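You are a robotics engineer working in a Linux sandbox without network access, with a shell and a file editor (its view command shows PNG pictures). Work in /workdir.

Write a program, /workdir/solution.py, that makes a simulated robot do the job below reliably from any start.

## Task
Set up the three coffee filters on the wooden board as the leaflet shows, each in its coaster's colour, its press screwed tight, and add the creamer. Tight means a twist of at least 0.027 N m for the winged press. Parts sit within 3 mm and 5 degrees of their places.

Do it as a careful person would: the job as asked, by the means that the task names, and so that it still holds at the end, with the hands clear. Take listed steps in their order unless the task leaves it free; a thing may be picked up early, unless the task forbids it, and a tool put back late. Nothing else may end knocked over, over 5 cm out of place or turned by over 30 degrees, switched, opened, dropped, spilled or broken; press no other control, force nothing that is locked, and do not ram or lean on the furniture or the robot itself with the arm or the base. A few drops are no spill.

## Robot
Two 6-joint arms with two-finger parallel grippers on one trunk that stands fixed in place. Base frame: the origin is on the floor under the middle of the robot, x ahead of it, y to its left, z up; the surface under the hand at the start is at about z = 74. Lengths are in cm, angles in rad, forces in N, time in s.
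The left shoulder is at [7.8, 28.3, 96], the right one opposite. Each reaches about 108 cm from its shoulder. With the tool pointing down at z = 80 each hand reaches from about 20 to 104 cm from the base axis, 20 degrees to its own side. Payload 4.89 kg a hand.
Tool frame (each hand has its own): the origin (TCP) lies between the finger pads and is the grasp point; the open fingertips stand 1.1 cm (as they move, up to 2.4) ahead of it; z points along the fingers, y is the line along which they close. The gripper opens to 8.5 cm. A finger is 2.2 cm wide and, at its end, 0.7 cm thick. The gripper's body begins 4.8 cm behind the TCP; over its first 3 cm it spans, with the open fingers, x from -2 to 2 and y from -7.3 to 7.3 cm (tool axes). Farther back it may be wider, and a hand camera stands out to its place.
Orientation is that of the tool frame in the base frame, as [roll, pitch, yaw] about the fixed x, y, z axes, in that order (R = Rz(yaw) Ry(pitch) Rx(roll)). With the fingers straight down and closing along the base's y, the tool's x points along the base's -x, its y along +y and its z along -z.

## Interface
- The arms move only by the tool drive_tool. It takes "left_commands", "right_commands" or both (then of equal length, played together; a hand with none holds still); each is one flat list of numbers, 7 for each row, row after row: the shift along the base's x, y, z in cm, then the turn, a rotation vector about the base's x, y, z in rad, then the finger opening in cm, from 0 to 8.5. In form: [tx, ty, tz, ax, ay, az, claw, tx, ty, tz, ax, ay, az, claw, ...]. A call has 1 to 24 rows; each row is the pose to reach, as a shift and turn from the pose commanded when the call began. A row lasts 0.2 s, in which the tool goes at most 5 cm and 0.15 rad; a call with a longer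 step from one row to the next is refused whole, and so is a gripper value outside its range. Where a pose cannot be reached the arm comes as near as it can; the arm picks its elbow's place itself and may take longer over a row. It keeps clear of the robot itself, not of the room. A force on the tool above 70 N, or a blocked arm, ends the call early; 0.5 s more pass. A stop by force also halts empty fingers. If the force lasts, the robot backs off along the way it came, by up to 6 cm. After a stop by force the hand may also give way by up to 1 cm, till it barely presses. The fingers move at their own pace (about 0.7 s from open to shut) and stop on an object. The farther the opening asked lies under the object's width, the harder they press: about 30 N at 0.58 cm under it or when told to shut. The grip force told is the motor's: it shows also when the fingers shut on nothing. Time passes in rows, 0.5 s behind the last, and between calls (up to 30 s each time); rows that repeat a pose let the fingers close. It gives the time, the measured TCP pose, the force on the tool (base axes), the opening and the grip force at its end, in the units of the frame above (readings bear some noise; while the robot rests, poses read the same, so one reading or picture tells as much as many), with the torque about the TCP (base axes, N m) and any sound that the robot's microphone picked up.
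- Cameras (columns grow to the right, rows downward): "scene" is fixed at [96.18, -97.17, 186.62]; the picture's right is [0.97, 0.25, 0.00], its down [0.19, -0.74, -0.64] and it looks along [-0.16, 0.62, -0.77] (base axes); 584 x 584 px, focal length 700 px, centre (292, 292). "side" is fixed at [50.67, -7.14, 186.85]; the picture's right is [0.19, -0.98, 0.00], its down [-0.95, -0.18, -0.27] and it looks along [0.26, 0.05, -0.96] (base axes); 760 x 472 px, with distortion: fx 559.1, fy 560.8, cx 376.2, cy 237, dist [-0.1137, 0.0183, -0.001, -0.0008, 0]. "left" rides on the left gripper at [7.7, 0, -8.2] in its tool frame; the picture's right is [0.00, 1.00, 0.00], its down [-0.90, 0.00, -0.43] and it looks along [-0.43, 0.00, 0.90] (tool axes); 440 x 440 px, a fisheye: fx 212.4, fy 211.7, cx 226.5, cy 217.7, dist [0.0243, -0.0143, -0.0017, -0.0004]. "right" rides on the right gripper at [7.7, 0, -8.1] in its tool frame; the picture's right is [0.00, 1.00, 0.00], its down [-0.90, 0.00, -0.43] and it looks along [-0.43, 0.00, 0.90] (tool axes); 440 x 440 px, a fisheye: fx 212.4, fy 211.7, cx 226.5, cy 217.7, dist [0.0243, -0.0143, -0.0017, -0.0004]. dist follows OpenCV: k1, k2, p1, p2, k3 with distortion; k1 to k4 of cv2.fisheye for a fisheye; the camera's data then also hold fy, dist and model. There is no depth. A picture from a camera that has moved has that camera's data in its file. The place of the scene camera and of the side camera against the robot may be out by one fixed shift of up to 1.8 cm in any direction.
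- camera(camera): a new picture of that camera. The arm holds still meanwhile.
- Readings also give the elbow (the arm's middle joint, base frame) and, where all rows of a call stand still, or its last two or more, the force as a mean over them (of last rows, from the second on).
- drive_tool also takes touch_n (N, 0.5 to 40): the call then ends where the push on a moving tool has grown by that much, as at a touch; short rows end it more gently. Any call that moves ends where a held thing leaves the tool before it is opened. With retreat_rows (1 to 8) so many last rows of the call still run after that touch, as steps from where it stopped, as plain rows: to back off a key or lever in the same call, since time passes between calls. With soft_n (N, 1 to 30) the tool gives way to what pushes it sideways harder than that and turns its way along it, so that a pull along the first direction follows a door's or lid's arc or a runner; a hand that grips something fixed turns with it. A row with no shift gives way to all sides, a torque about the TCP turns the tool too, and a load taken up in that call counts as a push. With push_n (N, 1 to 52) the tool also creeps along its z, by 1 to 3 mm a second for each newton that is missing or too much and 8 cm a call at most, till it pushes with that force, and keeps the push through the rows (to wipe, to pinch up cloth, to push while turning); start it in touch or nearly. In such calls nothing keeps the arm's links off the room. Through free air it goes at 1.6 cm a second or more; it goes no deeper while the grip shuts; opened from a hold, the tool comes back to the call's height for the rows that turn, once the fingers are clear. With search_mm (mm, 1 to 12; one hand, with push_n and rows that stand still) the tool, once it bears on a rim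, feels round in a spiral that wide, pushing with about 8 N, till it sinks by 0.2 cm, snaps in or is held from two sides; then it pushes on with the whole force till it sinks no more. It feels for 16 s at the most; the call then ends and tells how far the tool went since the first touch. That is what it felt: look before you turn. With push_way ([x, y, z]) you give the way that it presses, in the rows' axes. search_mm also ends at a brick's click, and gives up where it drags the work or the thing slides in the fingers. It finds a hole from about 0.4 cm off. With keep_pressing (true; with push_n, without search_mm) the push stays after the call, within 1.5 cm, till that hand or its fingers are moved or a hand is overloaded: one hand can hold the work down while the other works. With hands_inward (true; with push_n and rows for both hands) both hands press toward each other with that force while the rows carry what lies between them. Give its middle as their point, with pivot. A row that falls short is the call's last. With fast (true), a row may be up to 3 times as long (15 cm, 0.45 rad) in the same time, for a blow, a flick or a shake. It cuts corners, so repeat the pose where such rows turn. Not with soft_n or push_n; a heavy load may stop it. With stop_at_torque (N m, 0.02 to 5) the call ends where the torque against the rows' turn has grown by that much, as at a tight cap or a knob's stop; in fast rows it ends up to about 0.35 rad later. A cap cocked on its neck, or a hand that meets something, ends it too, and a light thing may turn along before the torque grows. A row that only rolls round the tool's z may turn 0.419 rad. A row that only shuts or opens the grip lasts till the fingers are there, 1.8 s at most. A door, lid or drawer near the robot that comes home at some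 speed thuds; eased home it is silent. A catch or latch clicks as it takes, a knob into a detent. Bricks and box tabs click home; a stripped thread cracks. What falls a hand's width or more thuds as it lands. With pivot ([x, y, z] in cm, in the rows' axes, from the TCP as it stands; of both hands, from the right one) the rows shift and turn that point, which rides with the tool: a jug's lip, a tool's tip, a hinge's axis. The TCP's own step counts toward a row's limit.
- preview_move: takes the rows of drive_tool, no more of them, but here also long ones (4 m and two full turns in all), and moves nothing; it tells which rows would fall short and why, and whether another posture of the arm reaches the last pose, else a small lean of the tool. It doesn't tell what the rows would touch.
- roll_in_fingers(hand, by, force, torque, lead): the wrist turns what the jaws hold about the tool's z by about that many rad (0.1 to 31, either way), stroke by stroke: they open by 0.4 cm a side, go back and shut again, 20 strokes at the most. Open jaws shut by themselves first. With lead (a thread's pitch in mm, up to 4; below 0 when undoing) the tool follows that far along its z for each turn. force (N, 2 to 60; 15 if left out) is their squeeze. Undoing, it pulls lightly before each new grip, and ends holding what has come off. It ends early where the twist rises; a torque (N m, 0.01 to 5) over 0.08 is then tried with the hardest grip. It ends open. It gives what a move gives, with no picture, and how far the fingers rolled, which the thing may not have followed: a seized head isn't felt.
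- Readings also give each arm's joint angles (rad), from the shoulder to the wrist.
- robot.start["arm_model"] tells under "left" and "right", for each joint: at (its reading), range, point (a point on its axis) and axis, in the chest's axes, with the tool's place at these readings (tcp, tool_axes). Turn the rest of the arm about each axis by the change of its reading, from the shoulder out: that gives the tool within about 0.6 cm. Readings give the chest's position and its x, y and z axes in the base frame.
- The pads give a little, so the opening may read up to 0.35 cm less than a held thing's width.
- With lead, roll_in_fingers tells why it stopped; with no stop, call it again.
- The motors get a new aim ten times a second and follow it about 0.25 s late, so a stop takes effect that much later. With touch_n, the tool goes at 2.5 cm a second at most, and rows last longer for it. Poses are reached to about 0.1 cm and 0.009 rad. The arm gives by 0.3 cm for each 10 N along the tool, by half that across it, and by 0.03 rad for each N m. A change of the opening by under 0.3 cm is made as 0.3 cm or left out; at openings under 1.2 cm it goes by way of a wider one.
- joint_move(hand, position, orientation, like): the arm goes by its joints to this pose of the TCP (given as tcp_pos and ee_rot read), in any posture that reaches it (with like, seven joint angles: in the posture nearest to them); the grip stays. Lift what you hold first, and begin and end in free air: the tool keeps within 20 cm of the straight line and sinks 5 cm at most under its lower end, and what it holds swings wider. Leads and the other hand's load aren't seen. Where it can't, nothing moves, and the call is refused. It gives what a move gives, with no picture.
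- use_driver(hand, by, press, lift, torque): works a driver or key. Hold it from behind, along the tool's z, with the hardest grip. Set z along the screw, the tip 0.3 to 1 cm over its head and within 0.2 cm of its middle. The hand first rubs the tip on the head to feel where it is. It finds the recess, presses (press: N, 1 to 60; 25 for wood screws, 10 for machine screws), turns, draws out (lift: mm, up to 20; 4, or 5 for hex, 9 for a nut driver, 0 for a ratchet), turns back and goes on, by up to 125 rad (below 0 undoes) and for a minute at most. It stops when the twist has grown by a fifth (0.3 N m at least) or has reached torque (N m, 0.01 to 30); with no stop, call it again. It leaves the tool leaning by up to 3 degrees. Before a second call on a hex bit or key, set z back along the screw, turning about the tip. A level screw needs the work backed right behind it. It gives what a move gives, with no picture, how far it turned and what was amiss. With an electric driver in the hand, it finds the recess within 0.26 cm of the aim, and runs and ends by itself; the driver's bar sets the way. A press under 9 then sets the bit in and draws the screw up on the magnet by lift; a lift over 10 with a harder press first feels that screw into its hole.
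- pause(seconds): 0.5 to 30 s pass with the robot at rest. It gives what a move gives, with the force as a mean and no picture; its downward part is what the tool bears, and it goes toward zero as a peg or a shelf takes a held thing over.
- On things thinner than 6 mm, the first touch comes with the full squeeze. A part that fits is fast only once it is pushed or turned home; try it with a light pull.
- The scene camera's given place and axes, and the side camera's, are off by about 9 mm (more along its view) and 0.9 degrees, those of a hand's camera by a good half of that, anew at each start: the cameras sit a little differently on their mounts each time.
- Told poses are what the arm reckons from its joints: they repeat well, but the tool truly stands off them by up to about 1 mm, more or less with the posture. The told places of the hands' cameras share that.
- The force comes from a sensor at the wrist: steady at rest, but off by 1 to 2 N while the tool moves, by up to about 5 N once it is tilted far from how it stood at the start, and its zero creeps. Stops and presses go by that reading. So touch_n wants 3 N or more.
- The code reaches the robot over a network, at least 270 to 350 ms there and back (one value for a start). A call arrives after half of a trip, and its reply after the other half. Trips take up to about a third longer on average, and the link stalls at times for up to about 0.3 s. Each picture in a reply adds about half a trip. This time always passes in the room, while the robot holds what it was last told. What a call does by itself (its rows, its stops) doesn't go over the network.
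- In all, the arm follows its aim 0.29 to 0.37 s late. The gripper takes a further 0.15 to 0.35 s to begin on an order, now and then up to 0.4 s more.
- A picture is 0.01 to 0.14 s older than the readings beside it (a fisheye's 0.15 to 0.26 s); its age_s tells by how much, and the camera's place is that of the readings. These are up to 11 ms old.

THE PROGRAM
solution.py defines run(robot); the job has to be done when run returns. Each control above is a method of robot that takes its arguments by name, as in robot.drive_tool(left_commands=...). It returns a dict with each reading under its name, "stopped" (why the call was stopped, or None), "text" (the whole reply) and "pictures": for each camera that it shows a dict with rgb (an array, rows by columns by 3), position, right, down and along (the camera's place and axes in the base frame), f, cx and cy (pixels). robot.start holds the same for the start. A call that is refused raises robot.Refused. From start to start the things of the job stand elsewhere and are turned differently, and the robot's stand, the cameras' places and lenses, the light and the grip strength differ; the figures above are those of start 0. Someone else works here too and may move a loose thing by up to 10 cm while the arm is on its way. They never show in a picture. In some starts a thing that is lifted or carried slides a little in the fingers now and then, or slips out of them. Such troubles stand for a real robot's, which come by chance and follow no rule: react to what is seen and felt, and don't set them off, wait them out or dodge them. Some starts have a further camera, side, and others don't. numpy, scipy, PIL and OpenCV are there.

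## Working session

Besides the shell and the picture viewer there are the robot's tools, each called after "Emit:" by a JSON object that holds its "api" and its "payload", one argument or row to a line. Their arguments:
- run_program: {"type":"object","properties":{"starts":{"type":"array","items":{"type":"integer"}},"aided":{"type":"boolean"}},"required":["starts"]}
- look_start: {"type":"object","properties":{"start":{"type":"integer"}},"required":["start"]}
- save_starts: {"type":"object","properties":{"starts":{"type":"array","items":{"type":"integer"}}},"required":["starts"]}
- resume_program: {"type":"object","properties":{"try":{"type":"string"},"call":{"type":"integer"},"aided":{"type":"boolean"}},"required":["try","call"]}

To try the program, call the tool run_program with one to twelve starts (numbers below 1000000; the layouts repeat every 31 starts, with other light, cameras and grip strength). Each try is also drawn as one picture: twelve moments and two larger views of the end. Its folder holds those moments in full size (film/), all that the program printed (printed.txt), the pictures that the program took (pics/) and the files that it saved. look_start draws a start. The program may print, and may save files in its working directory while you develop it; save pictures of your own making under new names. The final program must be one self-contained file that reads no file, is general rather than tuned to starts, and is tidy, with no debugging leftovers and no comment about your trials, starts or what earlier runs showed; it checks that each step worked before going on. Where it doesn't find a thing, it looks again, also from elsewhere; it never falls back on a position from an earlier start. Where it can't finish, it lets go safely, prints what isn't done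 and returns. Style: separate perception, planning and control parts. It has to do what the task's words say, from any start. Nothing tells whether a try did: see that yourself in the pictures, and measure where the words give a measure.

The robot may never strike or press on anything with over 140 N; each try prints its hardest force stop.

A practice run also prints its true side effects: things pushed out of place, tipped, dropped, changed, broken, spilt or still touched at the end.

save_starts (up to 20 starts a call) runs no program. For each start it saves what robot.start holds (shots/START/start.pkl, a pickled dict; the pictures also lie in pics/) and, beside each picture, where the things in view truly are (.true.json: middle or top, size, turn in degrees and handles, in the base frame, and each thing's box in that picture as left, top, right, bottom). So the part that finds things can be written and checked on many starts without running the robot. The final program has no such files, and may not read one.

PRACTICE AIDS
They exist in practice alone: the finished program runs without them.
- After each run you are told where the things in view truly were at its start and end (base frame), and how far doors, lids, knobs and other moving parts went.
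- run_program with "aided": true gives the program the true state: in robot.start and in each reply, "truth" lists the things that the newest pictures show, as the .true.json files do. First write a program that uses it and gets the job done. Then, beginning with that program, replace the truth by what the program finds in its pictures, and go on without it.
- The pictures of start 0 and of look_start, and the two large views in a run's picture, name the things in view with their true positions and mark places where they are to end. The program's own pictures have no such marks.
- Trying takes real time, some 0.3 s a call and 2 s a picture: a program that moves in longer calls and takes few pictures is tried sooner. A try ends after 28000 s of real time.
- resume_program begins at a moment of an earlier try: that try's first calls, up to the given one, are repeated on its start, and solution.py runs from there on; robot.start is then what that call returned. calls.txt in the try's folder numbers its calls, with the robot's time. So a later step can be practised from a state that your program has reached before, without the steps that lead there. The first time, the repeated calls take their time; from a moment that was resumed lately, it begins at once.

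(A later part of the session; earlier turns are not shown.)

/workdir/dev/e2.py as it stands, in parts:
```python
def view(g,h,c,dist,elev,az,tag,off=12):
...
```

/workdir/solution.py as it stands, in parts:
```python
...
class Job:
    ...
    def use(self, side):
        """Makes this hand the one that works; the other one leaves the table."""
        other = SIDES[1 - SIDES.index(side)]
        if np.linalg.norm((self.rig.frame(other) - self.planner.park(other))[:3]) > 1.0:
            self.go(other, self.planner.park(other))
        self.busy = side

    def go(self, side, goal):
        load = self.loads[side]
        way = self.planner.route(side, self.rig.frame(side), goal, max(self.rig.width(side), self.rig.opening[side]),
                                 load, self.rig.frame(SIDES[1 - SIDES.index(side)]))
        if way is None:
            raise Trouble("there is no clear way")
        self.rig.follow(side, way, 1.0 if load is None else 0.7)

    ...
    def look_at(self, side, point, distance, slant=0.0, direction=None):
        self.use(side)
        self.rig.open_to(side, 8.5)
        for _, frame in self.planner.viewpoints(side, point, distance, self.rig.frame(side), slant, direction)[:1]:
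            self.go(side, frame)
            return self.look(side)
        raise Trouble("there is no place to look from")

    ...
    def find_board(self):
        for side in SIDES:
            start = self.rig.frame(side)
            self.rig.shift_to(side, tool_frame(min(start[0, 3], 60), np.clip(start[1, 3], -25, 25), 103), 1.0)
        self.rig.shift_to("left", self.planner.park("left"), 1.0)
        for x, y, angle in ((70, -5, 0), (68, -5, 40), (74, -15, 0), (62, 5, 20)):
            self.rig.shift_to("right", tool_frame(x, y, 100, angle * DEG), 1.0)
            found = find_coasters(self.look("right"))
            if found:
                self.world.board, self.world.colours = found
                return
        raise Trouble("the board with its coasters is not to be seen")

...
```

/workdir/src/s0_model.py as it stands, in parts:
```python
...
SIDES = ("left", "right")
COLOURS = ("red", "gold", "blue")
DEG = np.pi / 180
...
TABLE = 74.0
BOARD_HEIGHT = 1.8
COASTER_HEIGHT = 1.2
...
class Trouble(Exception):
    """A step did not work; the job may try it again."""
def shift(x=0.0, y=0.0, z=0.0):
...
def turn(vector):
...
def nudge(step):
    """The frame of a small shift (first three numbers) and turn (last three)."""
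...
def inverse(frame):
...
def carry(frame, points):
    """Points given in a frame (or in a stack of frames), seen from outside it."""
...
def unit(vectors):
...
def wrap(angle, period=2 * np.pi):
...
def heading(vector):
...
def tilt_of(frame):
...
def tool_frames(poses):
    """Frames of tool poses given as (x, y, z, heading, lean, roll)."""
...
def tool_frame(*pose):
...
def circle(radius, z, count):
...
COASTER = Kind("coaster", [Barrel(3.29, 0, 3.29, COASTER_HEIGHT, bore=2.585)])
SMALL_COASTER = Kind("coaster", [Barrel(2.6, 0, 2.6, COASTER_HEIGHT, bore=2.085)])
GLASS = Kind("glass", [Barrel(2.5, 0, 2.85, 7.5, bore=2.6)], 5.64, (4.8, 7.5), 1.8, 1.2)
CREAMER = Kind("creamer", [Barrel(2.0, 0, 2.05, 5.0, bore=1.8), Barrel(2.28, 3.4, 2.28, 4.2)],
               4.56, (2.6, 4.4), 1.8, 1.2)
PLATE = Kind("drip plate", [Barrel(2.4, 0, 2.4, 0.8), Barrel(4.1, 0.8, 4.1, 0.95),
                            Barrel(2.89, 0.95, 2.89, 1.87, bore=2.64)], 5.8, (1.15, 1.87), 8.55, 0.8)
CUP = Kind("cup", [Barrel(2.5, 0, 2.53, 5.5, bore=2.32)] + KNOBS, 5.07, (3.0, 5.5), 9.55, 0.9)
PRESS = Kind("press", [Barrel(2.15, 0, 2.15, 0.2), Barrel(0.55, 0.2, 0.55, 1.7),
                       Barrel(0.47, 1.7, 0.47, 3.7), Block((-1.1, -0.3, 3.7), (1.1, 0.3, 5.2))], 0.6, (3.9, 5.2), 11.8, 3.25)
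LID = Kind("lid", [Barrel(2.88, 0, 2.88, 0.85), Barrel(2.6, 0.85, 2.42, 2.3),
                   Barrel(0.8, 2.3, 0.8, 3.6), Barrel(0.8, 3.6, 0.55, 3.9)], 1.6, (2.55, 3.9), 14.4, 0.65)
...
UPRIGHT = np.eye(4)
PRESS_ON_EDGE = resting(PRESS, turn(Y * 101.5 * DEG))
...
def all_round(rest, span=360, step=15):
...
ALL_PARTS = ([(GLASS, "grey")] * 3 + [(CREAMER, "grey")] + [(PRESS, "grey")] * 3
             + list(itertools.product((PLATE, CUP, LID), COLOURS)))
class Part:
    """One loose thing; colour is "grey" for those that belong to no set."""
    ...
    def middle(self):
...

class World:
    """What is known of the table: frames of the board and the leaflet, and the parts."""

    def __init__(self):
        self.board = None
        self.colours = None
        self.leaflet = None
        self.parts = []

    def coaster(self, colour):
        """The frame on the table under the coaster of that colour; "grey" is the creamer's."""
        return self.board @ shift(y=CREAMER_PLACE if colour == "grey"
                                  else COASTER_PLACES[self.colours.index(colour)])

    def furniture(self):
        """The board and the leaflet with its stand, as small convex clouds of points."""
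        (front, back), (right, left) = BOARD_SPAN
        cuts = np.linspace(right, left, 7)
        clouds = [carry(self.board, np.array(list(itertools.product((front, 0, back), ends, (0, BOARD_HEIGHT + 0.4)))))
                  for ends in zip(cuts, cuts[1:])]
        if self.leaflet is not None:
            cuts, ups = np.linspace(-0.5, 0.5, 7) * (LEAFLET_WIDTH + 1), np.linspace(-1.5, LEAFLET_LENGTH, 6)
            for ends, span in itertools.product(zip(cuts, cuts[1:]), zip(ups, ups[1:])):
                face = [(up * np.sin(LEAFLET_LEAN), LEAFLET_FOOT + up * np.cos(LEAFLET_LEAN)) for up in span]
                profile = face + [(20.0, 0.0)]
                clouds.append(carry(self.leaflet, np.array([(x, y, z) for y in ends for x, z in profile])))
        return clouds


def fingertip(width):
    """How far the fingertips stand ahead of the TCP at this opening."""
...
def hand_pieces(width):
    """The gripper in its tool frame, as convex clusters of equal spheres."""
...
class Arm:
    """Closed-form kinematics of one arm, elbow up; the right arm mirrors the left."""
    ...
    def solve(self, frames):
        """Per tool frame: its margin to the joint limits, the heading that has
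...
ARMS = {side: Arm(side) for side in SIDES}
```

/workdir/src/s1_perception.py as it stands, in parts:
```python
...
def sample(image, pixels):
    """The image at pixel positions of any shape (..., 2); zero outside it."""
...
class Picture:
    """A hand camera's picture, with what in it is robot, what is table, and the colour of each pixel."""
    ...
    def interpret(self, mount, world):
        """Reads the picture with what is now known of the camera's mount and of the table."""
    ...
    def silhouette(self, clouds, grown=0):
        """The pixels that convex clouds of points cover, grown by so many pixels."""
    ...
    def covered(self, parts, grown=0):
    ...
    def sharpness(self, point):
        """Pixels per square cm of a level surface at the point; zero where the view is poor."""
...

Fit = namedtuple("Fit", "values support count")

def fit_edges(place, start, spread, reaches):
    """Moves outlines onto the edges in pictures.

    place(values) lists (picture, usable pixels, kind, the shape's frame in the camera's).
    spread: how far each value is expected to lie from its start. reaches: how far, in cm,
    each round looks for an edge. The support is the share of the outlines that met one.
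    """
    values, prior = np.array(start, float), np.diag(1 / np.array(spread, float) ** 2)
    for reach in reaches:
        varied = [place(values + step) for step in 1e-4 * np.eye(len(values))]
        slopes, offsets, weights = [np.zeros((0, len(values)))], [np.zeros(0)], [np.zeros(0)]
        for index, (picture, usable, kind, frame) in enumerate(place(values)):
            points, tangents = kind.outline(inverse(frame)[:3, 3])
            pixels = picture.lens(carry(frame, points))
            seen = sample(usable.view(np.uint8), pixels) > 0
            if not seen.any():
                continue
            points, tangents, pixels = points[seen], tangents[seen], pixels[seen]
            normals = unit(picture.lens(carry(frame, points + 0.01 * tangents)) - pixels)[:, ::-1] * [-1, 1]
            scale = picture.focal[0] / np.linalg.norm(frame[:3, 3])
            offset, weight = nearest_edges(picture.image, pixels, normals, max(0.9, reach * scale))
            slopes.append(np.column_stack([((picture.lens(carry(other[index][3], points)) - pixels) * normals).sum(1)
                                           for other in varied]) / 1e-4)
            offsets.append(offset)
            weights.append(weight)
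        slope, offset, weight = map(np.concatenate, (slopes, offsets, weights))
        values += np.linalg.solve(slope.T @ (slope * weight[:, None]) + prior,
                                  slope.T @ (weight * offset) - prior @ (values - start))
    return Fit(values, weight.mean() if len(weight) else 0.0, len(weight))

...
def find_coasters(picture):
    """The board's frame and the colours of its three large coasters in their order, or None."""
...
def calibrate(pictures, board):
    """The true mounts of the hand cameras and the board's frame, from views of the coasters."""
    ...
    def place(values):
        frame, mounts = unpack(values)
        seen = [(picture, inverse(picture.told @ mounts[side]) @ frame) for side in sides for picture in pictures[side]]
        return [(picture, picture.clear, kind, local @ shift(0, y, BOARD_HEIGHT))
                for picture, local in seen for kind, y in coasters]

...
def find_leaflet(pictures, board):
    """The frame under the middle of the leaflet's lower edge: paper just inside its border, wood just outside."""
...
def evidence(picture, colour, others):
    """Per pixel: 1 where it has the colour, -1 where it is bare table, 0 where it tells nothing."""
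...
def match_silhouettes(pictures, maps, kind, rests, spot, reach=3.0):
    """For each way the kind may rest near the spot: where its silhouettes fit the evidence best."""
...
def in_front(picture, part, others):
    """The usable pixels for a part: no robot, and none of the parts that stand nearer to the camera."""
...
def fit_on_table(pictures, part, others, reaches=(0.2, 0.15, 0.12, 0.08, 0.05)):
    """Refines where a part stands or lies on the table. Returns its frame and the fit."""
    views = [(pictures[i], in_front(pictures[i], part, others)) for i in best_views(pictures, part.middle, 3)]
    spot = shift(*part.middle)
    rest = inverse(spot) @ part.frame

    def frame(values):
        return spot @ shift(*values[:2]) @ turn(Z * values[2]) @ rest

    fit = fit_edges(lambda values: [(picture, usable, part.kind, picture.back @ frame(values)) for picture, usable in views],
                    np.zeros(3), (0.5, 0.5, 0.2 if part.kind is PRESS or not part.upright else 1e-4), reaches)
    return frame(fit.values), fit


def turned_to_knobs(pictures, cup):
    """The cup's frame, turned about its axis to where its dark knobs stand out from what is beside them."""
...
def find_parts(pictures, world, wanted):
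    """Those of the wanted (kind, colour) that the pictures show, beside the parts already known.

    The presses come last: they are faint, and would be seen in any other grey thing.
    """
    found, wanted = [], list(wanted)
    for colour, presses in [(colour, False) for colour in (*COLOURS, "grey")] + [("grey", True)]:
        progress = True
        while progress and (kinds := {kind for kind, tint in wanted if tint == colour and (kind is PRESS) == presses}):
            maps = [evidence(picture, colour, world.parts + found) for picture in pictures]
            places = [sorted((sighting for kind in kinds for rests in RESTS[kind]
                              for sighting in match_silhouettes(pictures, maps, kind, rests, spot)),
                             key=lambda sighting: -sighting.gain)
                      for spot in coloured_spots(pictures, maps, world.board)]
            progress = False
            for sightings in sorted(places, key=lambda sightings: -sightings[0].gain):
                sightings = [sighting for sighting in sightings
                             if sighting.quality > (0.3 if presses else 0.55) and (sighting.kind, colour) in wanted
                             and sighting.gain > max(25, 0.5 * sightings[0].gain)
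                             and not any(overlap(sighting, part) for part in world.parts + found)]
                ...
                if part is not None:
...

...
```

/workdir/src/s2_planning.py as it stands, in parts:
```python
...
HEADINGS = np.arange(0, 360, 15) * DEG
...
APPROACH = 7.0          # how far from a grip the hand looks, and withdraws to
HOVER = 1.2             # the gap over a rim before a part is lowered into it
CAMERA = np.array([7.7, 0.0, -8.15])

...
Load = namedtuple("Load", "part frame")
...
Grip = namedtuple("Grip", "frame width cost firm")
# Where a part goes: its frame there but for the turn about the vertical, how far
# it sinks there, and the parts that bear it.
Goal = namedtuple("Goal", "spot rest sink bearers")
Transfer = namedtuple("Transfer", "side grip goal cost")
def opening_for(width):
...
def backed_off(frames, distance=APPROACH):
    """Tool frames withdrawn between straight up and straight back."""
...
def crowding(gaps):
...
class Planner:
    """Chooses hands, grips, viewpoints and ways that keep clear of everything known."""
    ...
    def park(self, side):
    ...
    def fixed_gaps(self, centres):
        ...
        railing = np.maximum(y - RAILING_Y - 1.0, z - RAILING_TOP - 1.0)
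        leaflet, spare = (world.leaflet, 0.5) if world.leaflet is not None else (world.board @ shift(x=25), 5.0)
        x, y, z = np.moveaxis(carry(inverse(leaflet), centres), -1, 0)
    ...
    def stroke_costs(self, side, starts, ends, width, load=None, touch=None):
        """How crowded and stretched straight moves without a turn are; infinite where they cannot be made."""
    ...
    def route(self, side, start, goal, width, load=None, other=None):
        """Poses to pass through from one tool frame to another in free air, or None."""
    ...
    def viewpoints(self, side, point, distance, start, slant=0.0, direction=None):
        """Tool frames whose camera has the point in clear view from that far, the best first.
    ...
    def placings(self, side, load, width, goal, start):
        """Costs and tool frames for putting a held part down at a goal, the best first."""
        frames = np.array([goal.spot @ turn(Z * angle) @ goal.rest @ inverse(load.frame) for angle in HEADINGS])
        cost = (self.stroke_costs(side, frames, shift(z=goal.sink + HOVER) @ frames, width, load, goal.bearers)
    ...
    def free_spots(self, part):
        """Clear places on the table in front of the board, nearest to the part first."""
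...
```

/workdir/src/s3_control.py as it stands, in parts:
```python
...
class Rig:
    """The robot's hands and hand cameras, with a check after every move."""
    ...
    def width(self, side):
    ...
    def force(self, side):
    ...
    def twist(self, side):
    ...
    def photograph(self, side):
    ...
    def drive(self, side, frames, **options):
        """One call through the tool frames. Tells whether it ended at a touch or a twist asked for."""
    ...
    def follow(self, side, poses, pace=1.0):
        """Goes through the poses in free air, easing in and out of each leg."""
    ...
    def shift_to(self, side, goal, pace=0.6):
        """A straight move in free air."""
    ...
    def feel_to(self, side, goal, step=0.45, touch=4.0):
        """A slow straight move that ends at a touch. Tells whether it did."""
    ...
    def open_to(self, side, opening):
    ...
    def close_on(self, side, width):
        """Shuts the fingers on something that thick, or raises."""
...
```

```bash
cd /workdir; python3 - <<'E'
s=open('src/s1_perception.py').read()
s=s.replace('Fit = namedtuple("Fit", "values support count")','''# A shape to be seen in a picture: its frame is in the camera's, and below the floor it is hidden.
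Outline = namedtuple("Outline", "picture usable kind frame floor", defaults=[-1.0])
Fit = namedtuple("Fit", "values support count")''')
s=s.replace("place(values) lists (picture, usable pixels, kind, the shape's frame in the camera's).\n    spread: how far each value is expected to lie from its start. reaches: how far, in cm,\n    each round looks for an edge. The support is the share of the outlines that met one.","place(values) lists the outlines. spread: how far each value is expected to lie from its\n    start. reaches: how far, in cm, each round looks for an edge. The support is the share of\n    the outlines that met one.")
s=s.replace("for index, (picture, usable, kind, frame) in enumerate","for index, (picture, usable, kind, frame, floor) in enumerate")
s=s.replace("seen = sample(usable.view(np.uint8), pixels) > 0\n","seen = (sample(usable.view(np.uint8), pixels) > 0) & (points[:, 2] > floor)\n")
s=s.replace("other[index][3], points","other[index].frame, points")
s=s.replace("return [(picture, picture.clear, kind, local","return [Outline(picture, picture.clear, kind, local")
s=s.replace("fit = fit_edges(lambda values: [(picture, usable, part.kind, picture.back @ frame(values)) for picture, usable in views],\n","fit = fit_edges(lambda values: [Outline(picture, usable, part.kind, picture.back @ frame(values))\n                                    for picture, usable in views],\n")
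s=s.replace("(0.3 if presses else 0.55)","(0.35 if presses else 0.45)")
s+='''

def rest_of(part):
    """A part's frame as if its middle were over the origin of the table."""
    return shift(*-part.middle[:2], -TABLE) @ part.frame


def is_gone(picture, part, others):
    """Whether the picture clearly shows bare table where the part was."""
    if picture.sharpness(part.middle) < 25:
        return False
    values = evidence(picture, part.colour, [other for other in others if other is not part])
    shown = np.abs(values[picture.covered([part])]).sum() / picture.sharpness(part.middle)
    sighting = match_silhouettes([picture], [values], part.kind, [rest_of(part)], part.middle[:2], 0.6)[0]
    return shown > 2.0 * part.kind.radius ** 2 and sighting.quality < (0.25 if part.kind is PRESS else 0.35)


def find_again(picture, part, others):
    """The frame of a part that is still about where it was, or None."""
    others = [other for other in others if other is not part]
    rests = [rest_of(part)]
    if not part.upright or part.kind is PRESS:
        rests = [turn(Z * angle * DEG) @ rests[0] for angle in range(-30, 31, 6)]
    sightings = match_silhouettes([picture], [evidence(picture, part.colour, others)], part.kind, rests, part.middle[:2])
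    best = max(sightings, key=lambda sighting: sighting.gain)
    if best.quality < 0.35:
        return None
    fits = [fit_on_table([picture], Part(part.kind, part.colour, frame), others) for frame in (part.frame, best.frame)]
    frame, fit = max(fits, key=lambda entry: entry[1].support)
    if fit.support < 0.25:
        return None
    return turned_to_knobs([picture], Part(CUP, part.colour, frame)) if part.kind is CUP and part.upright else frame


def fit_pose(picture, usable, kind, frame, spread, starts=(np.zeros(6),), floor=-1.0, axes=np.eye(4),
             reaches=(0.2, 0.15, 0.12, 0.08, 0.05, 0.05)):
    """Refines a frame by small shifts and turns along the given axes, from the best of several starts.

    The first start is the expected one, and is kept unless another fits clearly better.
    """
    def moved(values):
        return axes @ nudge(values) @ inverse(axes) @ frame

    fits = [fit_edges(lambda values: [Outline(picture, usable, kind, picture.back @ moved(values), floor)],
                      start, spread, reaches) for start in starts]
    fit = max(fits, key=lambda fit: fit.support + 0.04 * (fit is fits[0]))
    return moved(fit.values), fit


def fit_in_hand(picture, tool, part, others):
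    """The frame of the held part, which may have slid or swung between the pads."""
    down = -tool[2, :3]
    slides = [np.append(depth * down, np.zeros(3)) for depth in (0, 0.35, 0.7, 1.1, -0.35)]
    swings = [np.array([0, 0, 0, 0, angle * DEG, 0]) for angle in (-16, -8, 8, 16)]
    return fit_pose(picture, in_front(picture, part, others), part.kind, part.frame,
                    (0.08, 0.05, 0.08, 0.002, 0.012, 0.002), slides + swings, axes=tool)


def fit_on_stack(picture, part, others, loose=False):
    """The frame of a part on its coaster or stack; if loose, it may also sit high or askew."""
    spread = (0.3, 0.3, 0.25, 0.04, 0.04, 1e-4) if loose else (0.3, 0.3, 0.05, 1e-4, 1e-4, 1e-4)
    starts = [np.zeros(6)] + [np.append(step, np.zeros(3)) for step in circle(0.3, 0, 4)]
    if loose:
        starts += [np.array([0, 0, 0.4, *(0.14 * way[:2]), 0]) for way in circle(1, 0, 4)] + [0.9 * np.eye(6)[2]]
    floor = part.kind.sink - 0.05 if part.kind in (GLASS, CREAMER, PLATE, CUP) else -1.0
    return fit_pose(picture, in_front(picture, part, others), part.kind, part.frame, spread, starts, floor,
                    shift(*part.frame[:3, 3]))


def fit_in_cup(picture, press, cup):
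    """The frame of a press that stands in a cup, with its wing at any heading."""
    opening = picture.silhouette([carry(cup.frame, circle(2.2, CUP.height, 20))])
    above = picture.silhouette([carry(press.frame, np.vstack([circle(1.3, z, 12) for z in (3.6, 5.6)]))])
    starts = [np.array([0, 0, lift, 0, 0, angle * DEG]) for lift in (0, 0.6) for angle in range(0, 180, 15)]
    return fit_pose(picture, picture.clear & (opening | above), PRESS, press.frame, (0.1, 0.1, 0.2, 0.02, 0.02, 0.2),
                    starts, axes=shift(*press.frame[:3, 3]), reaches=(0.15, 0.1, 0.08, 0.05))
'''
open('src/s1_perception.py','w').write(s)

s=open('src/s2_planning.py').read()
s=s.replace('''# Where a part goes: its frame there but for the turn about the vertical, how far
# it sinks there, and the parts that bear it.
Goal = namedtuple("Goal", "spot rest sink bearers")''','''# Where a part goes: the spot, the ways it may lie there, how far it sinks, and the parts that bear it.
Goal = namedtuple("Goal", "spot rests sink bearers")''')
s=s.replace("frames = np.array([goal.spot @ turn(Z * angle) @ goal.rest @ inverse(load.frame) for angle in HEADINGS])","frames = goal.spot @ np.array(goal.rests) @ inverse(load.frame)")
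s=s.replace("(world.board @ shift(x=25), 5.0)","(world.board @ shift(x=25), 6.0)")
s+='''
    def sight_of(self, side, hover, width, load, rim):
        """A tool frame near the hover from which the camera sees a rim past the held part."""
        offsets = np.vstack([circle(radius, up, 12) for radius in (4, 6.5, 9) for up in (1.5, 4, 7)])
        frames = np.array([shift(*offset) @ hover for offset in offsets])
        pieces = hand_pieces(width)[:-3]
        held = carry(load.frame, load.part.kind.corners[::2])
        centres = np.vstack([piece.centres for piece in pieces] + [held, (held + held.mean(0)) / 2])
        radii = np.concatenate([np.full(len(piece.centres), piece.radius) for piece in pieces] + [np.zeros(2 * len(held))])
        reach = np.linalg.norm(centres - CAMERA, axis=1)
        rays = carry(inverse(frames), rim) - CAMERA
        hidden = (unit(rays) @ unit(centres - CAMERA).T > np.sqrt(1 - ((radii + 0.8) / reach) ** 2)).any(-1)
        seen = (~hidden & (unit(rays) @ CAMERA_AXIS > np.cos(47 * DEG))).mean(1)
        way = carry(frames, CAMERA[None])[:, 0] - rim.mean(0)
        slant = np.arccos(unit(way)[:, 2])
        gaps = self.gaps(side, frames, width, load)
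        cost = (8 * (1 - seen) + (slant / (40 * DEG)) ** 2 + np.linalg.norm(way, axis=1) / 10
                + np.linalg.norm(offsets, axis=1) / 10 + 3 * crowding(gaps))
        return frames[np.where(gaps > 0.6, cost, np.inf).argmin()] if gaps.max() > 0.6 else hover

    def staging(self, part, busy):
        """A transfer to a free spot in front, from where the part is easier to set up; or None."""
        ways = [all_round(UPRIGHT)] if part.upright or abs(part.frame[2, 0]) < 0.9 else []
        if not part.upright:
            rest = turn(-Z * heading(part.frame[:, 2])) @ rest_of(part)
            ways.append([turn(Z * angle * DEG) @ rest for angle in range(135, 226, 15)])
        for rests, spots in itertools.product(ways, (slice(0, 3), slice(3, 9))):
            transfer = self.transfer(part, [Goal(spot, rests, 0.0, ()) for spot in self.free_spots(part)[spots]], busy, False)
            if transfer:
                return transfer
        return None

    def screwing(self, top, bearers, busy):
        """The hand that can turn farthest about the vertical over a point, and the headings that it may have."""
        options = []
        for side in SIDES:
            poses = ARMS[side].poses(np.array([tool_frame(*top, angle) for angle in np.arange(0, 360, 5) * DEG]))
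            poses = poses[np.argsort(poses[:, 3])]
            frames = tool_frames(poses)
            cost = self.stroke_costs(side, frames, shift(z=3.0) @ frames, 2.0, None, bearers)
            for usable, run in itertools.groupby(range(len(poses)), key=lambda index: np.isfinite(cost[index])):
                run = list(run)
                span = poses[run[0], 3], poses[run[-1], 3]
                if usable and span[1] - span[0] > 200 * DEG:
                    options.append((np.median(cost[run]) - (span[1] - span[0]) + 0.2 * (side != busy), side, span))
        return min(options)[1:] if options else None
'''
s=s.replace("CAMERA = np.array([7.7, 0.0, -8.15])","CAMERA, CAMERA_AXIS = np.array([7.7, 0.0, -8.15]), np.array([-0.43, 0.0, 0.9])")
open('src/s2_planning.py','w').write(s)

s=open('src/s1_perception.py').read()
a=s.index("def rest_of"); b=s.index("def is_gone")
blk=s[a:b]; s=s[:a]+s[b:]
open('src/s1_perception.py','w').write(s)
s=open('src/s0_model.py').read()
s=s.replace("class World:",blk+"class World:")
open('src/s0_model.py','w').write(s)

s=open('src/s3_control.py').read()
s+='''
    def spin(self, side, angle, rise=0.0, **options):
        """Turns the upright tool about its axis; with a rise, over what lies between the open fingers."""
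        start = self.frame(side)
        turns = [start @ turn(-Z * share) for share in np.linspace(0, angle, int(abs(angle) / 0.36) + 2)[1:]]
        if rise:
            up = shift(z=rise)
            turns = [up @ start] * 2 + [up @ frame for frame in turns + turns[-1:]] + turns[-1:] * 2
        self.drive(side, turns, **options)
'''
open('src/s3_control.py','w').write(s)
E
cat > src/s4_job.py <<'E'
from s1_perception import *  # build: drop
from s3_control import *  # build: drop

# ============================================================================
# The job
# ============================================================================

# Views of the coasters that show how a hand camera sits: slant, and heading from the arm's own.
CALIBRATION_VIEWS = ((0, 0), (0, 75), (35, 30), (35, -35), (0, -75))
# Points of the table, from the middle coaster, that each hand looks at to find the parts.
SURVEY_POINTS = {"left": ((-12, 16), (-8, 40), (18, 40), (14, 14)),
                 "right": ((14, -14), (22, -42), (-8, -45), (-12, -18))}
STACK = (GLASS, PLATE, CUP, PRESS, LID)
TRIES = 5
THREAD_START = 11.1     # the height of a press's foot over the table once the thread has it
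WING_OPENING = 1.8


class Moved(Trouble):
    """A part is not where the plan had it."""


class Job:
    def __init__(self, robot):
        self.rig, self.world = Rig(robot), World()
        self.planner = Planner(self.world)
        self.mounts = {side: np.eye(4) for side in SIDES}
        self.loads = dict.fromkeys(SIDES)
        self.busy = None
        self.stacks = {colour: [] for colour in (*COLOURS, "grey")}
        self.tight = set()

    # ---- moving and looking ------------------------------------------------

    def use(self, side):
        """Makes this hand the one that works; the other one leaves the table."""
        other = SIDES[1 - SIDES.index(side)]
        if np.linalg.norm((self.rig.frame(other) - self.planner.park(other))[:3]) > 1.0:
            self.go(other, self.planner.park(other))
        self.busy = side

    def go(self, side, goal):
        load = self.loads[side]
        way = self.planner.route(side, self.rig.frame(side), goal, max(self.rig.width(side), self.rig.opening[side]),
                                 load, self.rig.frame(SIDES[1 - SIDES.index(side)]))
        if way is None:
            raise Trouble("there is no clear way")
        self.rig.follow(side, way, 1.0 if load is None else 0.7)

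    def look(self, side):
        pieces = []
        for hand in SIDES:
            frame, load = self.rig.frame(hand), self.loads[hand]
            own = hand_pieces(self.rig.width(hand))
            pieces += [(carry(frame, piece.centres), piece.radius) for piece in (own[:-3] if hand == side else own)]
            arm = ARMS[hand].solve(frame[None])[2][0]
            pieces += [(centre[None], radius + 0.5) for centre, radius in zip(arm, Arm.RADII)]
            if load is not None:
                load.part.frame = frame @ load.frame
        return Picture(self.rig.photograph(side), pieces, self.mounts[side], self.world)

    def look_at(self, side, point, distance, slant=0.0, direction=None):
        self.use(side)
        for _, frame in self.planner.viewpoints(side, point, distance, self.rig.frame(side), slant, direction)[:1]:
            self.go(side, frame)
            self.rig.open_to(side, 8.5)
            return self.look(side)
        raise Trouble("there is no place to look from")

    # ---- getting to know the table -----------------------------------------

    def find_board(self):
        for side in SIDES:
            start = self.rig.frame(side)
            self.rig.shift_to(side, tool_frame(min(start[0, 3], 60), np.clip(start[1, 3], -25, 25), 103), 1.0)
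        self.rig.shift_to("left", self.planner.park("left"), 1.0)
        for x, y, angle in ((70, -5, 0), (68, -5, 40), (74, -15, 0), (62, 5, 20)):
            self.rig.shift_to("right", tool_frame(x, y, 100, angle * DEG), 1.0)
            found = find_coasters(self.look("right"))
            if found:
                self.world.board, self.world.colours = found
                return
        raise Trouble("the board with its coasters is not to be seen")

    def survey(self, side, distance=34, slant=0.0):
        return [self.look_at(side, (self.world.board @ shift(*point))[:3, 3], distance, slant)
                for point in SURVEY_POINTS[side]]

    def get_bearings(self):
        """Finds the board, how the hand cameras sit, the leaflet and the parts."""
        world = self.world
        self.find_board()
        row = carry(world.board, np.array([[0, -3.5, BOARD_HEIGHT + COASTER_HEIGHT]]))[0]
        rings, views = {}, {}
        for side in SIDES[::-1]:
            own = -25 * ARMS[side].sign
            rings[side] = [self.look_at(side, row, 24, slant * DEG, (own + angle) * DEG)
                           for slant, angle in CALIBRATION_VIEWS]
            views[side] = rings[side] + self.survey(side)
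        world.board, self.mounts, support = calibrate(rings, world.board)
        if support < 0.45:
            raise Trouble("the coasters do not show where the cameras sit")

        def interpreted():
            for side in SIDES:
                for picture in views[side]:
                    picture.interpret(self.mounts[side], world)
            return views["left"] + views["right"]

        world.leaflet = find_leaflet(interpreted(), world.board)
        world.parts += find_parts(interpreted(), world, ALL_PARTS)
        self.search()

    def missing(self):
        wanted = list(ALL_PARTS)
        for part in self.world.parts:
            wanted.remove((part.kind, part.colour))
        return wanted

    def search(self, near=None):
        """Looks for the parts that are missing: near a point first, then all over the table."""
        self.planner.surveyed = False
        pictures = []
        if near is not None and self.missing():
            for slant in (0, 30):
                pictures.append(self.look_at(self.busy, np.append(near[:2], TABLE), 32, slant * DEG))
            self.world.parts += find_parts(pictures, self.world, self.missing())
        for (distance, slant), side in itertools.product(((34, 0), (28, 30)), sorted(SIDES, key=lambda side: side != self.busy)):
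            if self.missing():
                pictures += self.survey(side, distance, slant * DEG)
                self.world.parts += find_parts(pictures, self.world, self.missing())
        self.planner.surveyed = True

    def notice_changes(self, picture):
        """Drops the loose parts that the picture no longer shows at their places, and finds them anew."""
        world = self.world
        held = [load.part for load in self.loads.values() if load]
        gone = [part for part in world.parts
                if not part.placed and part not in held and part.frame[2, 3] < TABLE + 3 and is_gone(picture, part, world.parts)]
        for part in gone:
            print(f"the {part} is no longer where it was")
            world.parts.remove(part)
        if gone:
            world.parts += find_parts([picture], world, [(part.kind, part.colour) for part in gone])
        return gone

    # ---- taking and putting ------------------------------------------------

    def pick(self, part, side, grip):
        rig, world = self.rig, self.world
        self.use(side)
        if rig.opening[side] < opening_for(grip.width):
            rig.open_to(side, opening_for(grip.width))
        self.go(side, backed_off(grip.frame))
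        picture = self.look(side)
        gone = self.notice_changes(picture)
        if gone:
            self.search(gone[0].middle)
            raise Moved("the table has changed")
        target = self.regrip(picture, part, grip.frame, 1.0)
        rig.open_to(side, opening_for(grip.width))
        rig.shift_to(side, backed_off(target, 5.0))
        try:
            if rig.feel_to(side, target):
                raise Trouble(f"the fingers touched something on their way to the {part}")
            target = self.regrip(self.look(side), part, target, 0.4)
            if np.linalg.norm((target - rig.frame(side))[:3, 3]) > 0.12:
                rig.feel_to(side, target, 0.1)
            rig.close_on(side, grip.width)
        except Trouble:
            rig.shift_to(side, backed_off(rig.frame(side)))
            raise
        tool = rig.frame(side)
        held = inverse(tool) @ part.frame
        gripped = held @ shift(z=np.mean(part.kind.band) if grip.firm else part.kind.height / 2)
        self.loads[side] = Load(part, shift(y=-gripped[1, 3]) @ held)
        rig.shift_to(side, shift(z=3.0) @ tool, 0.3)

    def regrip(self, picture, part, tool, limit):
        """The tool frame of a grip, moved with the part to where the picture shows it."""
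        before, frame = part.frame, find_again(picture, part, self.world.parts)
        if frame is None:
            self.world.parts.remove(part)
            raise Moved(f"the {part} is not where it was")
        part.frame = frame
        change = frame @ inverse(before)
        turned = abs(wrap(heading(change[:, 0]), np.pi)) if part.kind in (CUP, PRESS) else 0.0
        if np.linalg.norm(frame[:3, 3] - before[:3, 3]) > limit or turned > 20 * DEG:
            raise Moved(f"the {part} has moved")
        return change @ tool if part.kind is PRESS else shift(*(frame - before)[:3, 3]) @ tool

    def measure_load(self, side, picture):
        load, tool = self.loads[side], self.rig.frame(side)
        frame, fit = fit_in_hand(picture, tool, load.part, self.world.parts)
        if fit.support > 0.25:
            load.part.frame = frame
            self.loads[side] = Load(load.part, inverse(tool) @ frame)

    def placing(self, side, goal):
        options = self.planner.placings(side, self.loads[side], self.rig.width(side), goal, self.rig.frame(side))
        if not options:
            raise Trouble("the hand cannot reach the place as it holds the part")
        return options[0][1]

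    def bring(self, side, goal, bearer=None):
        """Lowers the held part onto the goal until it bears. Returns how much too high it stands."""
        rig, up = self.rig, shift(z=goal.sink + HOVER)
        tool = self.placing(side, goal)
        rest = inverse(goal.spot) @ tool @ self.loads[side].frame
        if bearer is not None:
            rim = carry(bearer.frame, circle(2.6, bearer.kind.height, 16))
            self.go(side, self.planner.sight_of(side, up @ tool, rig.width(side), self.loads[side], rim))
            picture = self.look(side)
            self.measure_load(side, picture)
            frame, fit = fit_on_stack(picture, bearer, self.world.parts)
            if fit.support < 0.25:
                raise Trouble(f"the {bearer} is not to be seen at its place")
            bearer.frame = shift(*(frame - bearer.frame)[:2, 3]) @ bearer.frame
            goal = goal._replace(spot=shift(*(frame - goal.spot)[:2, 3]) @ goal.spot)
        place = goal.spot @ rest
        self.go(side, up @ place @ inverse(self.loads[side].frame))
        for offset in np.vstack([np.zeros(3), circle(0.13, 0, 6)[[0, 3, 1, 4, 2, 5]]]):
            self.measure_load(side, self.look(side))
            tool = shift(*offset) @ place @ inverse(self.loads[side].frame)
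            rig.shift_to(side, shift(z=goal.sink + 0.6) @ tool, 0.3)
            if not rig.feel_to(side, shift(z=-0.9) @ tool, 0.25, 3.0):
                raise Trouble("nothing bore the part where it should stand")
            excess = rig.frame(side)[2, 3] - tool[2, 3]
            if excess < 0.35 or bearer is None:
                return place
            rig.shift_to(side, up @ tool, 0.3)
        raise Trouble("the part does not go into its place")

    def release(self, side):
        load = self.loads[side]
        load.part.frame = self.rig.frame(side) @ load.frame
        self.loads[side] = None
        self.rig.open_to(side, min(8.5, self.rig.width(side) + 1.4))
        self.rig.shift_to(side, backed_off(self.rig.frame(side), APPROACH - 1), 0.4)

    def put_aside(self, side, goal):
        part = self.loads[side].part
        place = self.bring(side, goal)
        self.release(side)
        part.frame = place

    # ---- the steps ---------------------------------------------------------

    def goal_for(self, kind, colour):
        return Goal(self.world.coaster(colour) @ shift(z=kind.seat), all_round(UPRIGHT), kind.sink, tuple(self.stacks[colour]))

    def fetch(self, kind, colour):
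        """Gets a part for the step into a hand, moving it or its neighbours first if need be. Returns the hand."""
        planner, goal = self.planner, self.goal_for(kind, colour)
        for _ in range(8):
            self.search()
            parts = [part for part in self.world.parts
                     if part.kind is kind and not part.placed and part.colour in (colour, "grey")]
            if not parts:
                raise Trouble("no such part is to be seen")
            direct = [(transfer.cost, index, transfer) for index, part in enumerate(parts)
                      if (transfer := planner.transfer(part, [goal], self.busy))]
            try:
                if direct:
                    _, index, transfer = min(direct)
                    self.pick(parts[index], transfer.side, transfer.grip)
                    return transfer.side
                self.make_room(parts)
            except Moved as change:
                print(change)
        raise Trouble("the part could not be brought within reach")

    def make_room(self, parts):
        """Moves one of the parts to a free spot or, if none can be taken, its nearest neighbour."""
        neighbours = sorted((other for other in self.world.parts if not other.placed and other not in parts),
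                            key=lambda other: min(np.linalg.norm(other.middle - part.middle) for part in parts))
        for part in parts + neighbours[:3]:
            transfer = self.planner.staging(part, self.busy)
            if transfer:
                self.pick(part, transfer.side, transfer.grip)
                self.put_aside(transfer.side, transfer.goal)
                return
        raise Trouble("no hand can take the part")

    def set_up(self, kind, colour):
        stack = self.stacks[colour]
        side = self.fetch(kind, colour)
        part = self.loads[side].part
        coaster = Part(SMALL_COASTER if kind is CREAMER else COASTER, colour,
                       self.world.coaster(colour) @ shift(z=BOARD_HEIGHT))
        bearer = stack[min(len(stack), 3) - 1] if stack else coaster
        place = self.bring(side, self.goal_for(kind, colour), bearer)
        self.release(side)
        part.frame, part.placed = place, True
        stack.append(part)
        picture = self.look(side)
        if kind is not PRESS:
            frame, fit = fit_on_stack(picture, part, self.world.parts, loose=True)
            print("CHECK", part, (frame - place)[:3, 3].round(2), round(tilt_of(frame) / DEG, 1), round(fit.support, 2))

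    def tighten(self, colour):
        rig, stack = self.rig, self.stacks[colour]
        cup, press = stack[2:4]
        height = TABLE + THREAD_START + 4.15 + fingertip(PRESS.width)
        choice = self.planner.screwing(np.append(cup.frame[:2, 3], height), stack, self.busy)
        if choice is None:
            raise Trouble("no hand can turn the press")
        side, (low, high) = choice
        self.use(side)
        wing = heading(press.frame[:, 0])
        angle = high - (high - wing) % np.pi
        self.go(side, tool_frame(*cup.frame[:2, 3], height + 3.0, angle))
        rig.open_to(side, WING_OPENING)
        picture = self.look(side)
        frame, fit = fit_on_stack(picture, cup, [])
        cup.frame = shift(*(frame - cup.frame)[:2, 3]) @ cup.frame
        press.frame = shift(*cup.frame[:2, 3], TABLE + THREAD_START) @ turn(Z * wing)
        frame, fit = fit_in_cup(picture, press, cup)
        print("PRESS", (frame - press.frame)[:3, 3].round(2), round(tilt_of(frame) / DEG, 1),
              round(wrap(heading(frame[:, 0]) - wing, np.pi) / DEG), round(fit.support, 2))
        angle = high - (high - heading(frame[:, 0])) % np.pi
        rig.shift_to(side, tool_frame(*cup.frame[:2, 3], height + 2.0, angle))
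        if rig.feel_to(side, tool_frame(*cup.frame[:2, 3], height, angle), 0.25):
            rig.shift_to(side, shift(z=3.0) @ rig.frame(side))
            raise Trouble("the fingers did not get round the wing")
        rig.close_on(side, PRESS.width)

        def screw(amount, push):
            nonlocal angle
            while amount > 0.01:
                if angle - amount < low and angle + np.pi <= high:
                    rig.open_to(side, WING_OPENING)
                    rig.spin(side, np.pi, 1.8)
                    rig.close_on(side, PRESS.width)
                    angle += np.pi
                stroke = min(amount, angle - low, 170 * DEG)
                rig.spin(side, -stroke, push_n=push)
                angle, amount = angle - stroke, amount - stroke

        def knobs():
            cup.frame = turned_to_knobs([self.look(side)], cup)
            return heading(cup.frame[:, 0])

        screw(4 * np.pi, 5)
        followed, before = 0.0, knobs()
        for _ in range(16):
            screw(np.pi / 2, 20)
            after = knobs()
            moved = wrap(before - after - np.pi / 4, np.pi) + np.pi / 4
            print("SCREW", round(moved / DEG), rig.twist(side), rig.frame(side)[:3, 3], rig.force(side))
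            followed, before = followed + moved if moved > 30 * DEG else 0.0, after
            if followed > 110 * DEG:
                break
        else:
            raise Trouble("the press does not get tight")
        error = (before - heading(self.world.board[:, 1])) % np.pi
        if 3 * DEG < error < 177 * DEG:
            screw(error, 20)
        print("KNOBS", round(knobs() / DEG))
        rig.open_to(side, WING_OPENING)
        rig.shift_to(side, shift(z=3.5) @ rig.frame(side), 0.4)
        press.frame = shift(*cup.frame[:2, 3], TABLE + THREAD_START - 0.35) @ turn(Z * angle)
        self.tight.add(colour)

    def steps(self):
        """The steps that are still to do and that can be done now, in the leaflet's order."""
        colours, todo = self.world.colours, []
        for level, kind in enumerate(STACK):
            for colour in colours:
                if kind is GLASS and colour == colours[-1] and not self.stacks["grey"]:
                    todo.append(("the creamer", self.set_up, (CREAMER, "grey")))
                if len(self.stacks[colour]) == level and (kind is not LID or colour in self.tight):
                    todo.append((f"the {kind.name} of the {colour} filter", self.set_up, (kind, colour)))
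                if kind is PRESS and len(self.stacks[colour]) == level + 1 and colour not in self.tight:
                    todo.append((f"screwing the {colour} filter's press tight", self.tighten, (colour,)))
        return todo

    def recover(self):
        """After a trouble: empty hands, clear of everything."""
        for side in SIDES:
            load = self.loads[side]
            if load is not None and self.rig.held[side] is None:
                self.loads[side] = None
                self.world.parts.remove(load.part)
                self.search(self.rig.frame(side)[:3, 3])
            elif load is not None:
                self.rig.shift_to(side, shift(z=1.5) @ self.rig.frame(side), 0.3)
                rest = UPRIGHT if tilt_of(self.rig.frame(side) @ load.frame) < 45 * DEG else PRESS_ON_EDGE
                self.put_aside(side, Goal(self.planner.free_spots(load.part)[0], all_round(rest), 0.0, ()))

    def do(self):
        self.get_bearings()
        failures = {}
        while todo := [step for step in self.steps() if failures.get(step[0], 0) < TRIES]:
            name, action, arguments = todo[0]
            try:
                action(*arguments)
                print("done:", name)
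            except Trouble as trouble:
                print(f"trouble with {name}: {trouble}")
                failures[name] = failures.get(name, 0) + 1
                self.recover()
        for side in SIDES:
            self.use(side)
        for name, _, _ in self.steps():
            print("NOT DONE:", name)


def run(robot):
    Job(robot).do()
E
cat > dev/t_plan.py <<'E'
"""planning-only dry run of the whole job on a layout"""
from prep import *
import time
def dry(w,verbose=True):
    pl=Planner(w); pl.surveyed=True; stacks={c:[] for c in (*COLOURS,'grey')}; busy='left'; log=[]; fails=[]
    steps=[(GLASS,'red'),(GLASS,'gold'),(CREAMER,'grey'),(GLASS,'blue')]+[(k,c) for k in STACK[1:] for c in COLOURS]
    for kind,colour in steps:
        goal=Goal(w.coaster(colour)@shift(z=kind.seat),all_round(UPRIGHT),kind.sink,tuple(stacks[colour]))
        for n in range(5):
            parts=[p for p in w.parts if p.kind is kind and not p.placed and p.colour in(colour,'grey')]
            d=[(t.cost,i,t) for i,p in enumerate(parts) if (t:=pl.transfer(p,[goal],busy))]
            if d: _,i,t=min(d); part=parts[i]
            else:
                nb=sorted((o for o in w.parts if not o.placed and o not in parts),key=lambda o:min(np.linalg.norm(o.middle-p.middle) for p in parts))
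                for part in parts+nb[:3]:
                    t=pl.staging(part,busy)
                    if t: break
                if not t: break
            load=Load(part,inverse(t.grip.frame)@part.frame); f=pl.placings(t.side,load,t.grip.width,t.goal,t.grip.frame)[0][1]
            ps=ARMS[t.side].poses(np.array([t.grip.frame,f]))
            log.append(f"{'' if d else '*'}{part.kind.name[-5:]}:{t.side[0]}{ps[0,4]/DEG:.0f}{'' if d else '/w%.1f'%t.grip.width}({t.cost:.0f})")
            if pl.route(t.side,pl.park(t.side),backed_off(t.grip.frame),8.5) is None: log.append('NOROUTE')
            part.frame=f@load.frame; busy=t.side
            if d: part.placed=True; stacks[colour].append(part); break
        if not d:
            fails.append(f'{parts[0]} at {parts[0].middle[:2]} yaw {heading(parts[0].frame[:,2])/DEG:.0f}'); part=parts[0]; part.frame=goal.spot; part.placed=True; stacks[colour].append(part)
        if kind is PRESS:
            c=pl.screwing(np.append(goal.spot[:2,3],TABLE+THREAD_START+4.15+2.44),stacks[colour],busy)
            if c is None: fails.append('screw '+colour)
            else: log.append(f'S{c[0][0]}{(c[1][1]-c[1][0])/DEG:.0f}'); busy=c[0]
    return log,fails
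if __name__=='__main__':
  for run in sys.argv[1:]:
    P,w,T=survey(run); w.parts=T; t=time.time(); log,fails=dry(w)
    print(run,' '.join(log),'FAILS',fails,round(time.time()-t),flush=True)
E
cd dev; export OMP_NUM_THREADS=1 OPENBLAS_NUM_THREADS=1; (python3 t_plan.py 013_start{1,2,3,4} > ../tmp/o1 2>&1 & python3 t_plan.py 013_start{5,6,7,8} > ../tmp/o2 2>&1; wait; cat ../tmp/o1 ../tmp/o2)
```

```text
013_start1 glass:l-0(1) glass:l15(1) eamer:l15(2) glass:l25(2) plate:r-0(1) plate:r-0(0) plate:l-0(1) cup:r15(2) cup:r-0(1) cup:r15(1) press:r37(1) Sr335 *press:r-1/w4.3(4) press:r-48(2) Sr335 *press:r-13/w0.6(2) press:r37(1) Sr335 lid:l-0(1) lid:l-0(0) lid:l35(3) FAILS [] 18
013_start2 glass:l-0(1) glass:l-0(1) eamer:l15(1) glass:l-0(1) plate:l15(1) plate:r-0(1) plate:l15(1) cup:r15(2) cup:r-0(1) cup:r-0(1) press:r-48(1) Sr335 press:r-37(5) Sr335 *press:r-13/w0.6(1) press:r37(2) Sr340 lid:r15(1) lid:l25(2) lid:l-0(1) FAILS [] 17
013_start3 glass:l-0(1) glass:l-0(1) eamer:l25(2) glass:l25(2) plate:r-0(1) plate:r-0(0) plate:r-0(1) cup:r-0(1) cup:r15(1) cup:r-0(1) press:r-47(2) Sr335 press:r-47(2) Sr340 press:r37(2) Sr335 lid:l-0(1) lid:l-0(0) lid:l15(1) FAILS [] 19
013_start4 glass:l-0(1) glass:l-0(1) eamer:l15(2) glass:l25(2) plate:r-0(1) plate:r-0(0) plate:r15(1) cup:r-0(1) cup:r-0(1) cup:r-0(1) press:r-47(1) Sr335 press:r-38(8) Sr340 *press:r-18/w4.3(4) press:r37(2) Sr335 lid:r-0(0) lid:r-0(0) lid:l15(1) FAILS [] 17
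013_start5 glass:l-0(1) glass:l-0(1) eamer:l15(2) glass:l35(2) plate:r-0(1) plate:r15(1) plate:r-0(0) cup:r-0(1) cup:r-0(1) cup:r-0(1) press:r-37(3) Sr335 press:r-47(2) Sr340 *press:r13/w0.6(1) press:r-47(2) Sr335 lid:l15(1) lid:l-0(0) lid:l15(1) FAILS [] 18
013_start6 glass:l-0(1) glass:l-0(1) eamer:l-0(1) glass:l25(2) plate:l-0(0) plate:l15(1) plate:l-0(0) cup:r15(1) cup:r-0(1) cup:r-0(1) press:r-47(1) Sl335 press:r-42(2) Sr340 *press:r13/w0.6(1) press:r-48(2) Sr335 lid:l-0(1) lid:l-0(0) lid:l-0(0) FAILS [] 17
013_start7 glass:l-0(1) glass:l15(1) eamer:l25(2) glass:l25(2) plate:l-0(0) plate:r15(1) plate:l15(1) cup:r15(2) cup:r-0(1) cup:r-0(1) press:r37(2) Sl335 *press:r20/w5.2(9) press:r38(2) Sr335 *press:r1/w4.3(4) press:r-47(2) Sr335 lid:l-0(1) lid:r25(4) lid:l15(1) FAILS [] 18
013_start8 glass:l-0(1) glass:l-0(1) eamer:l25(2) glass:l25(2) plate:r15(1) plate:r-0(0) plate:l15(1) cup:r-0(1) cup:r15(1) cup:r-0(1) press:r-47(2) Sr335 press:r37(2) Sr335 *press:r13/w0.6(1) press:r37(2) Sr335 lid:r15(1) lid:r-0(0) lid:l35(3) FAILS [] 16
```

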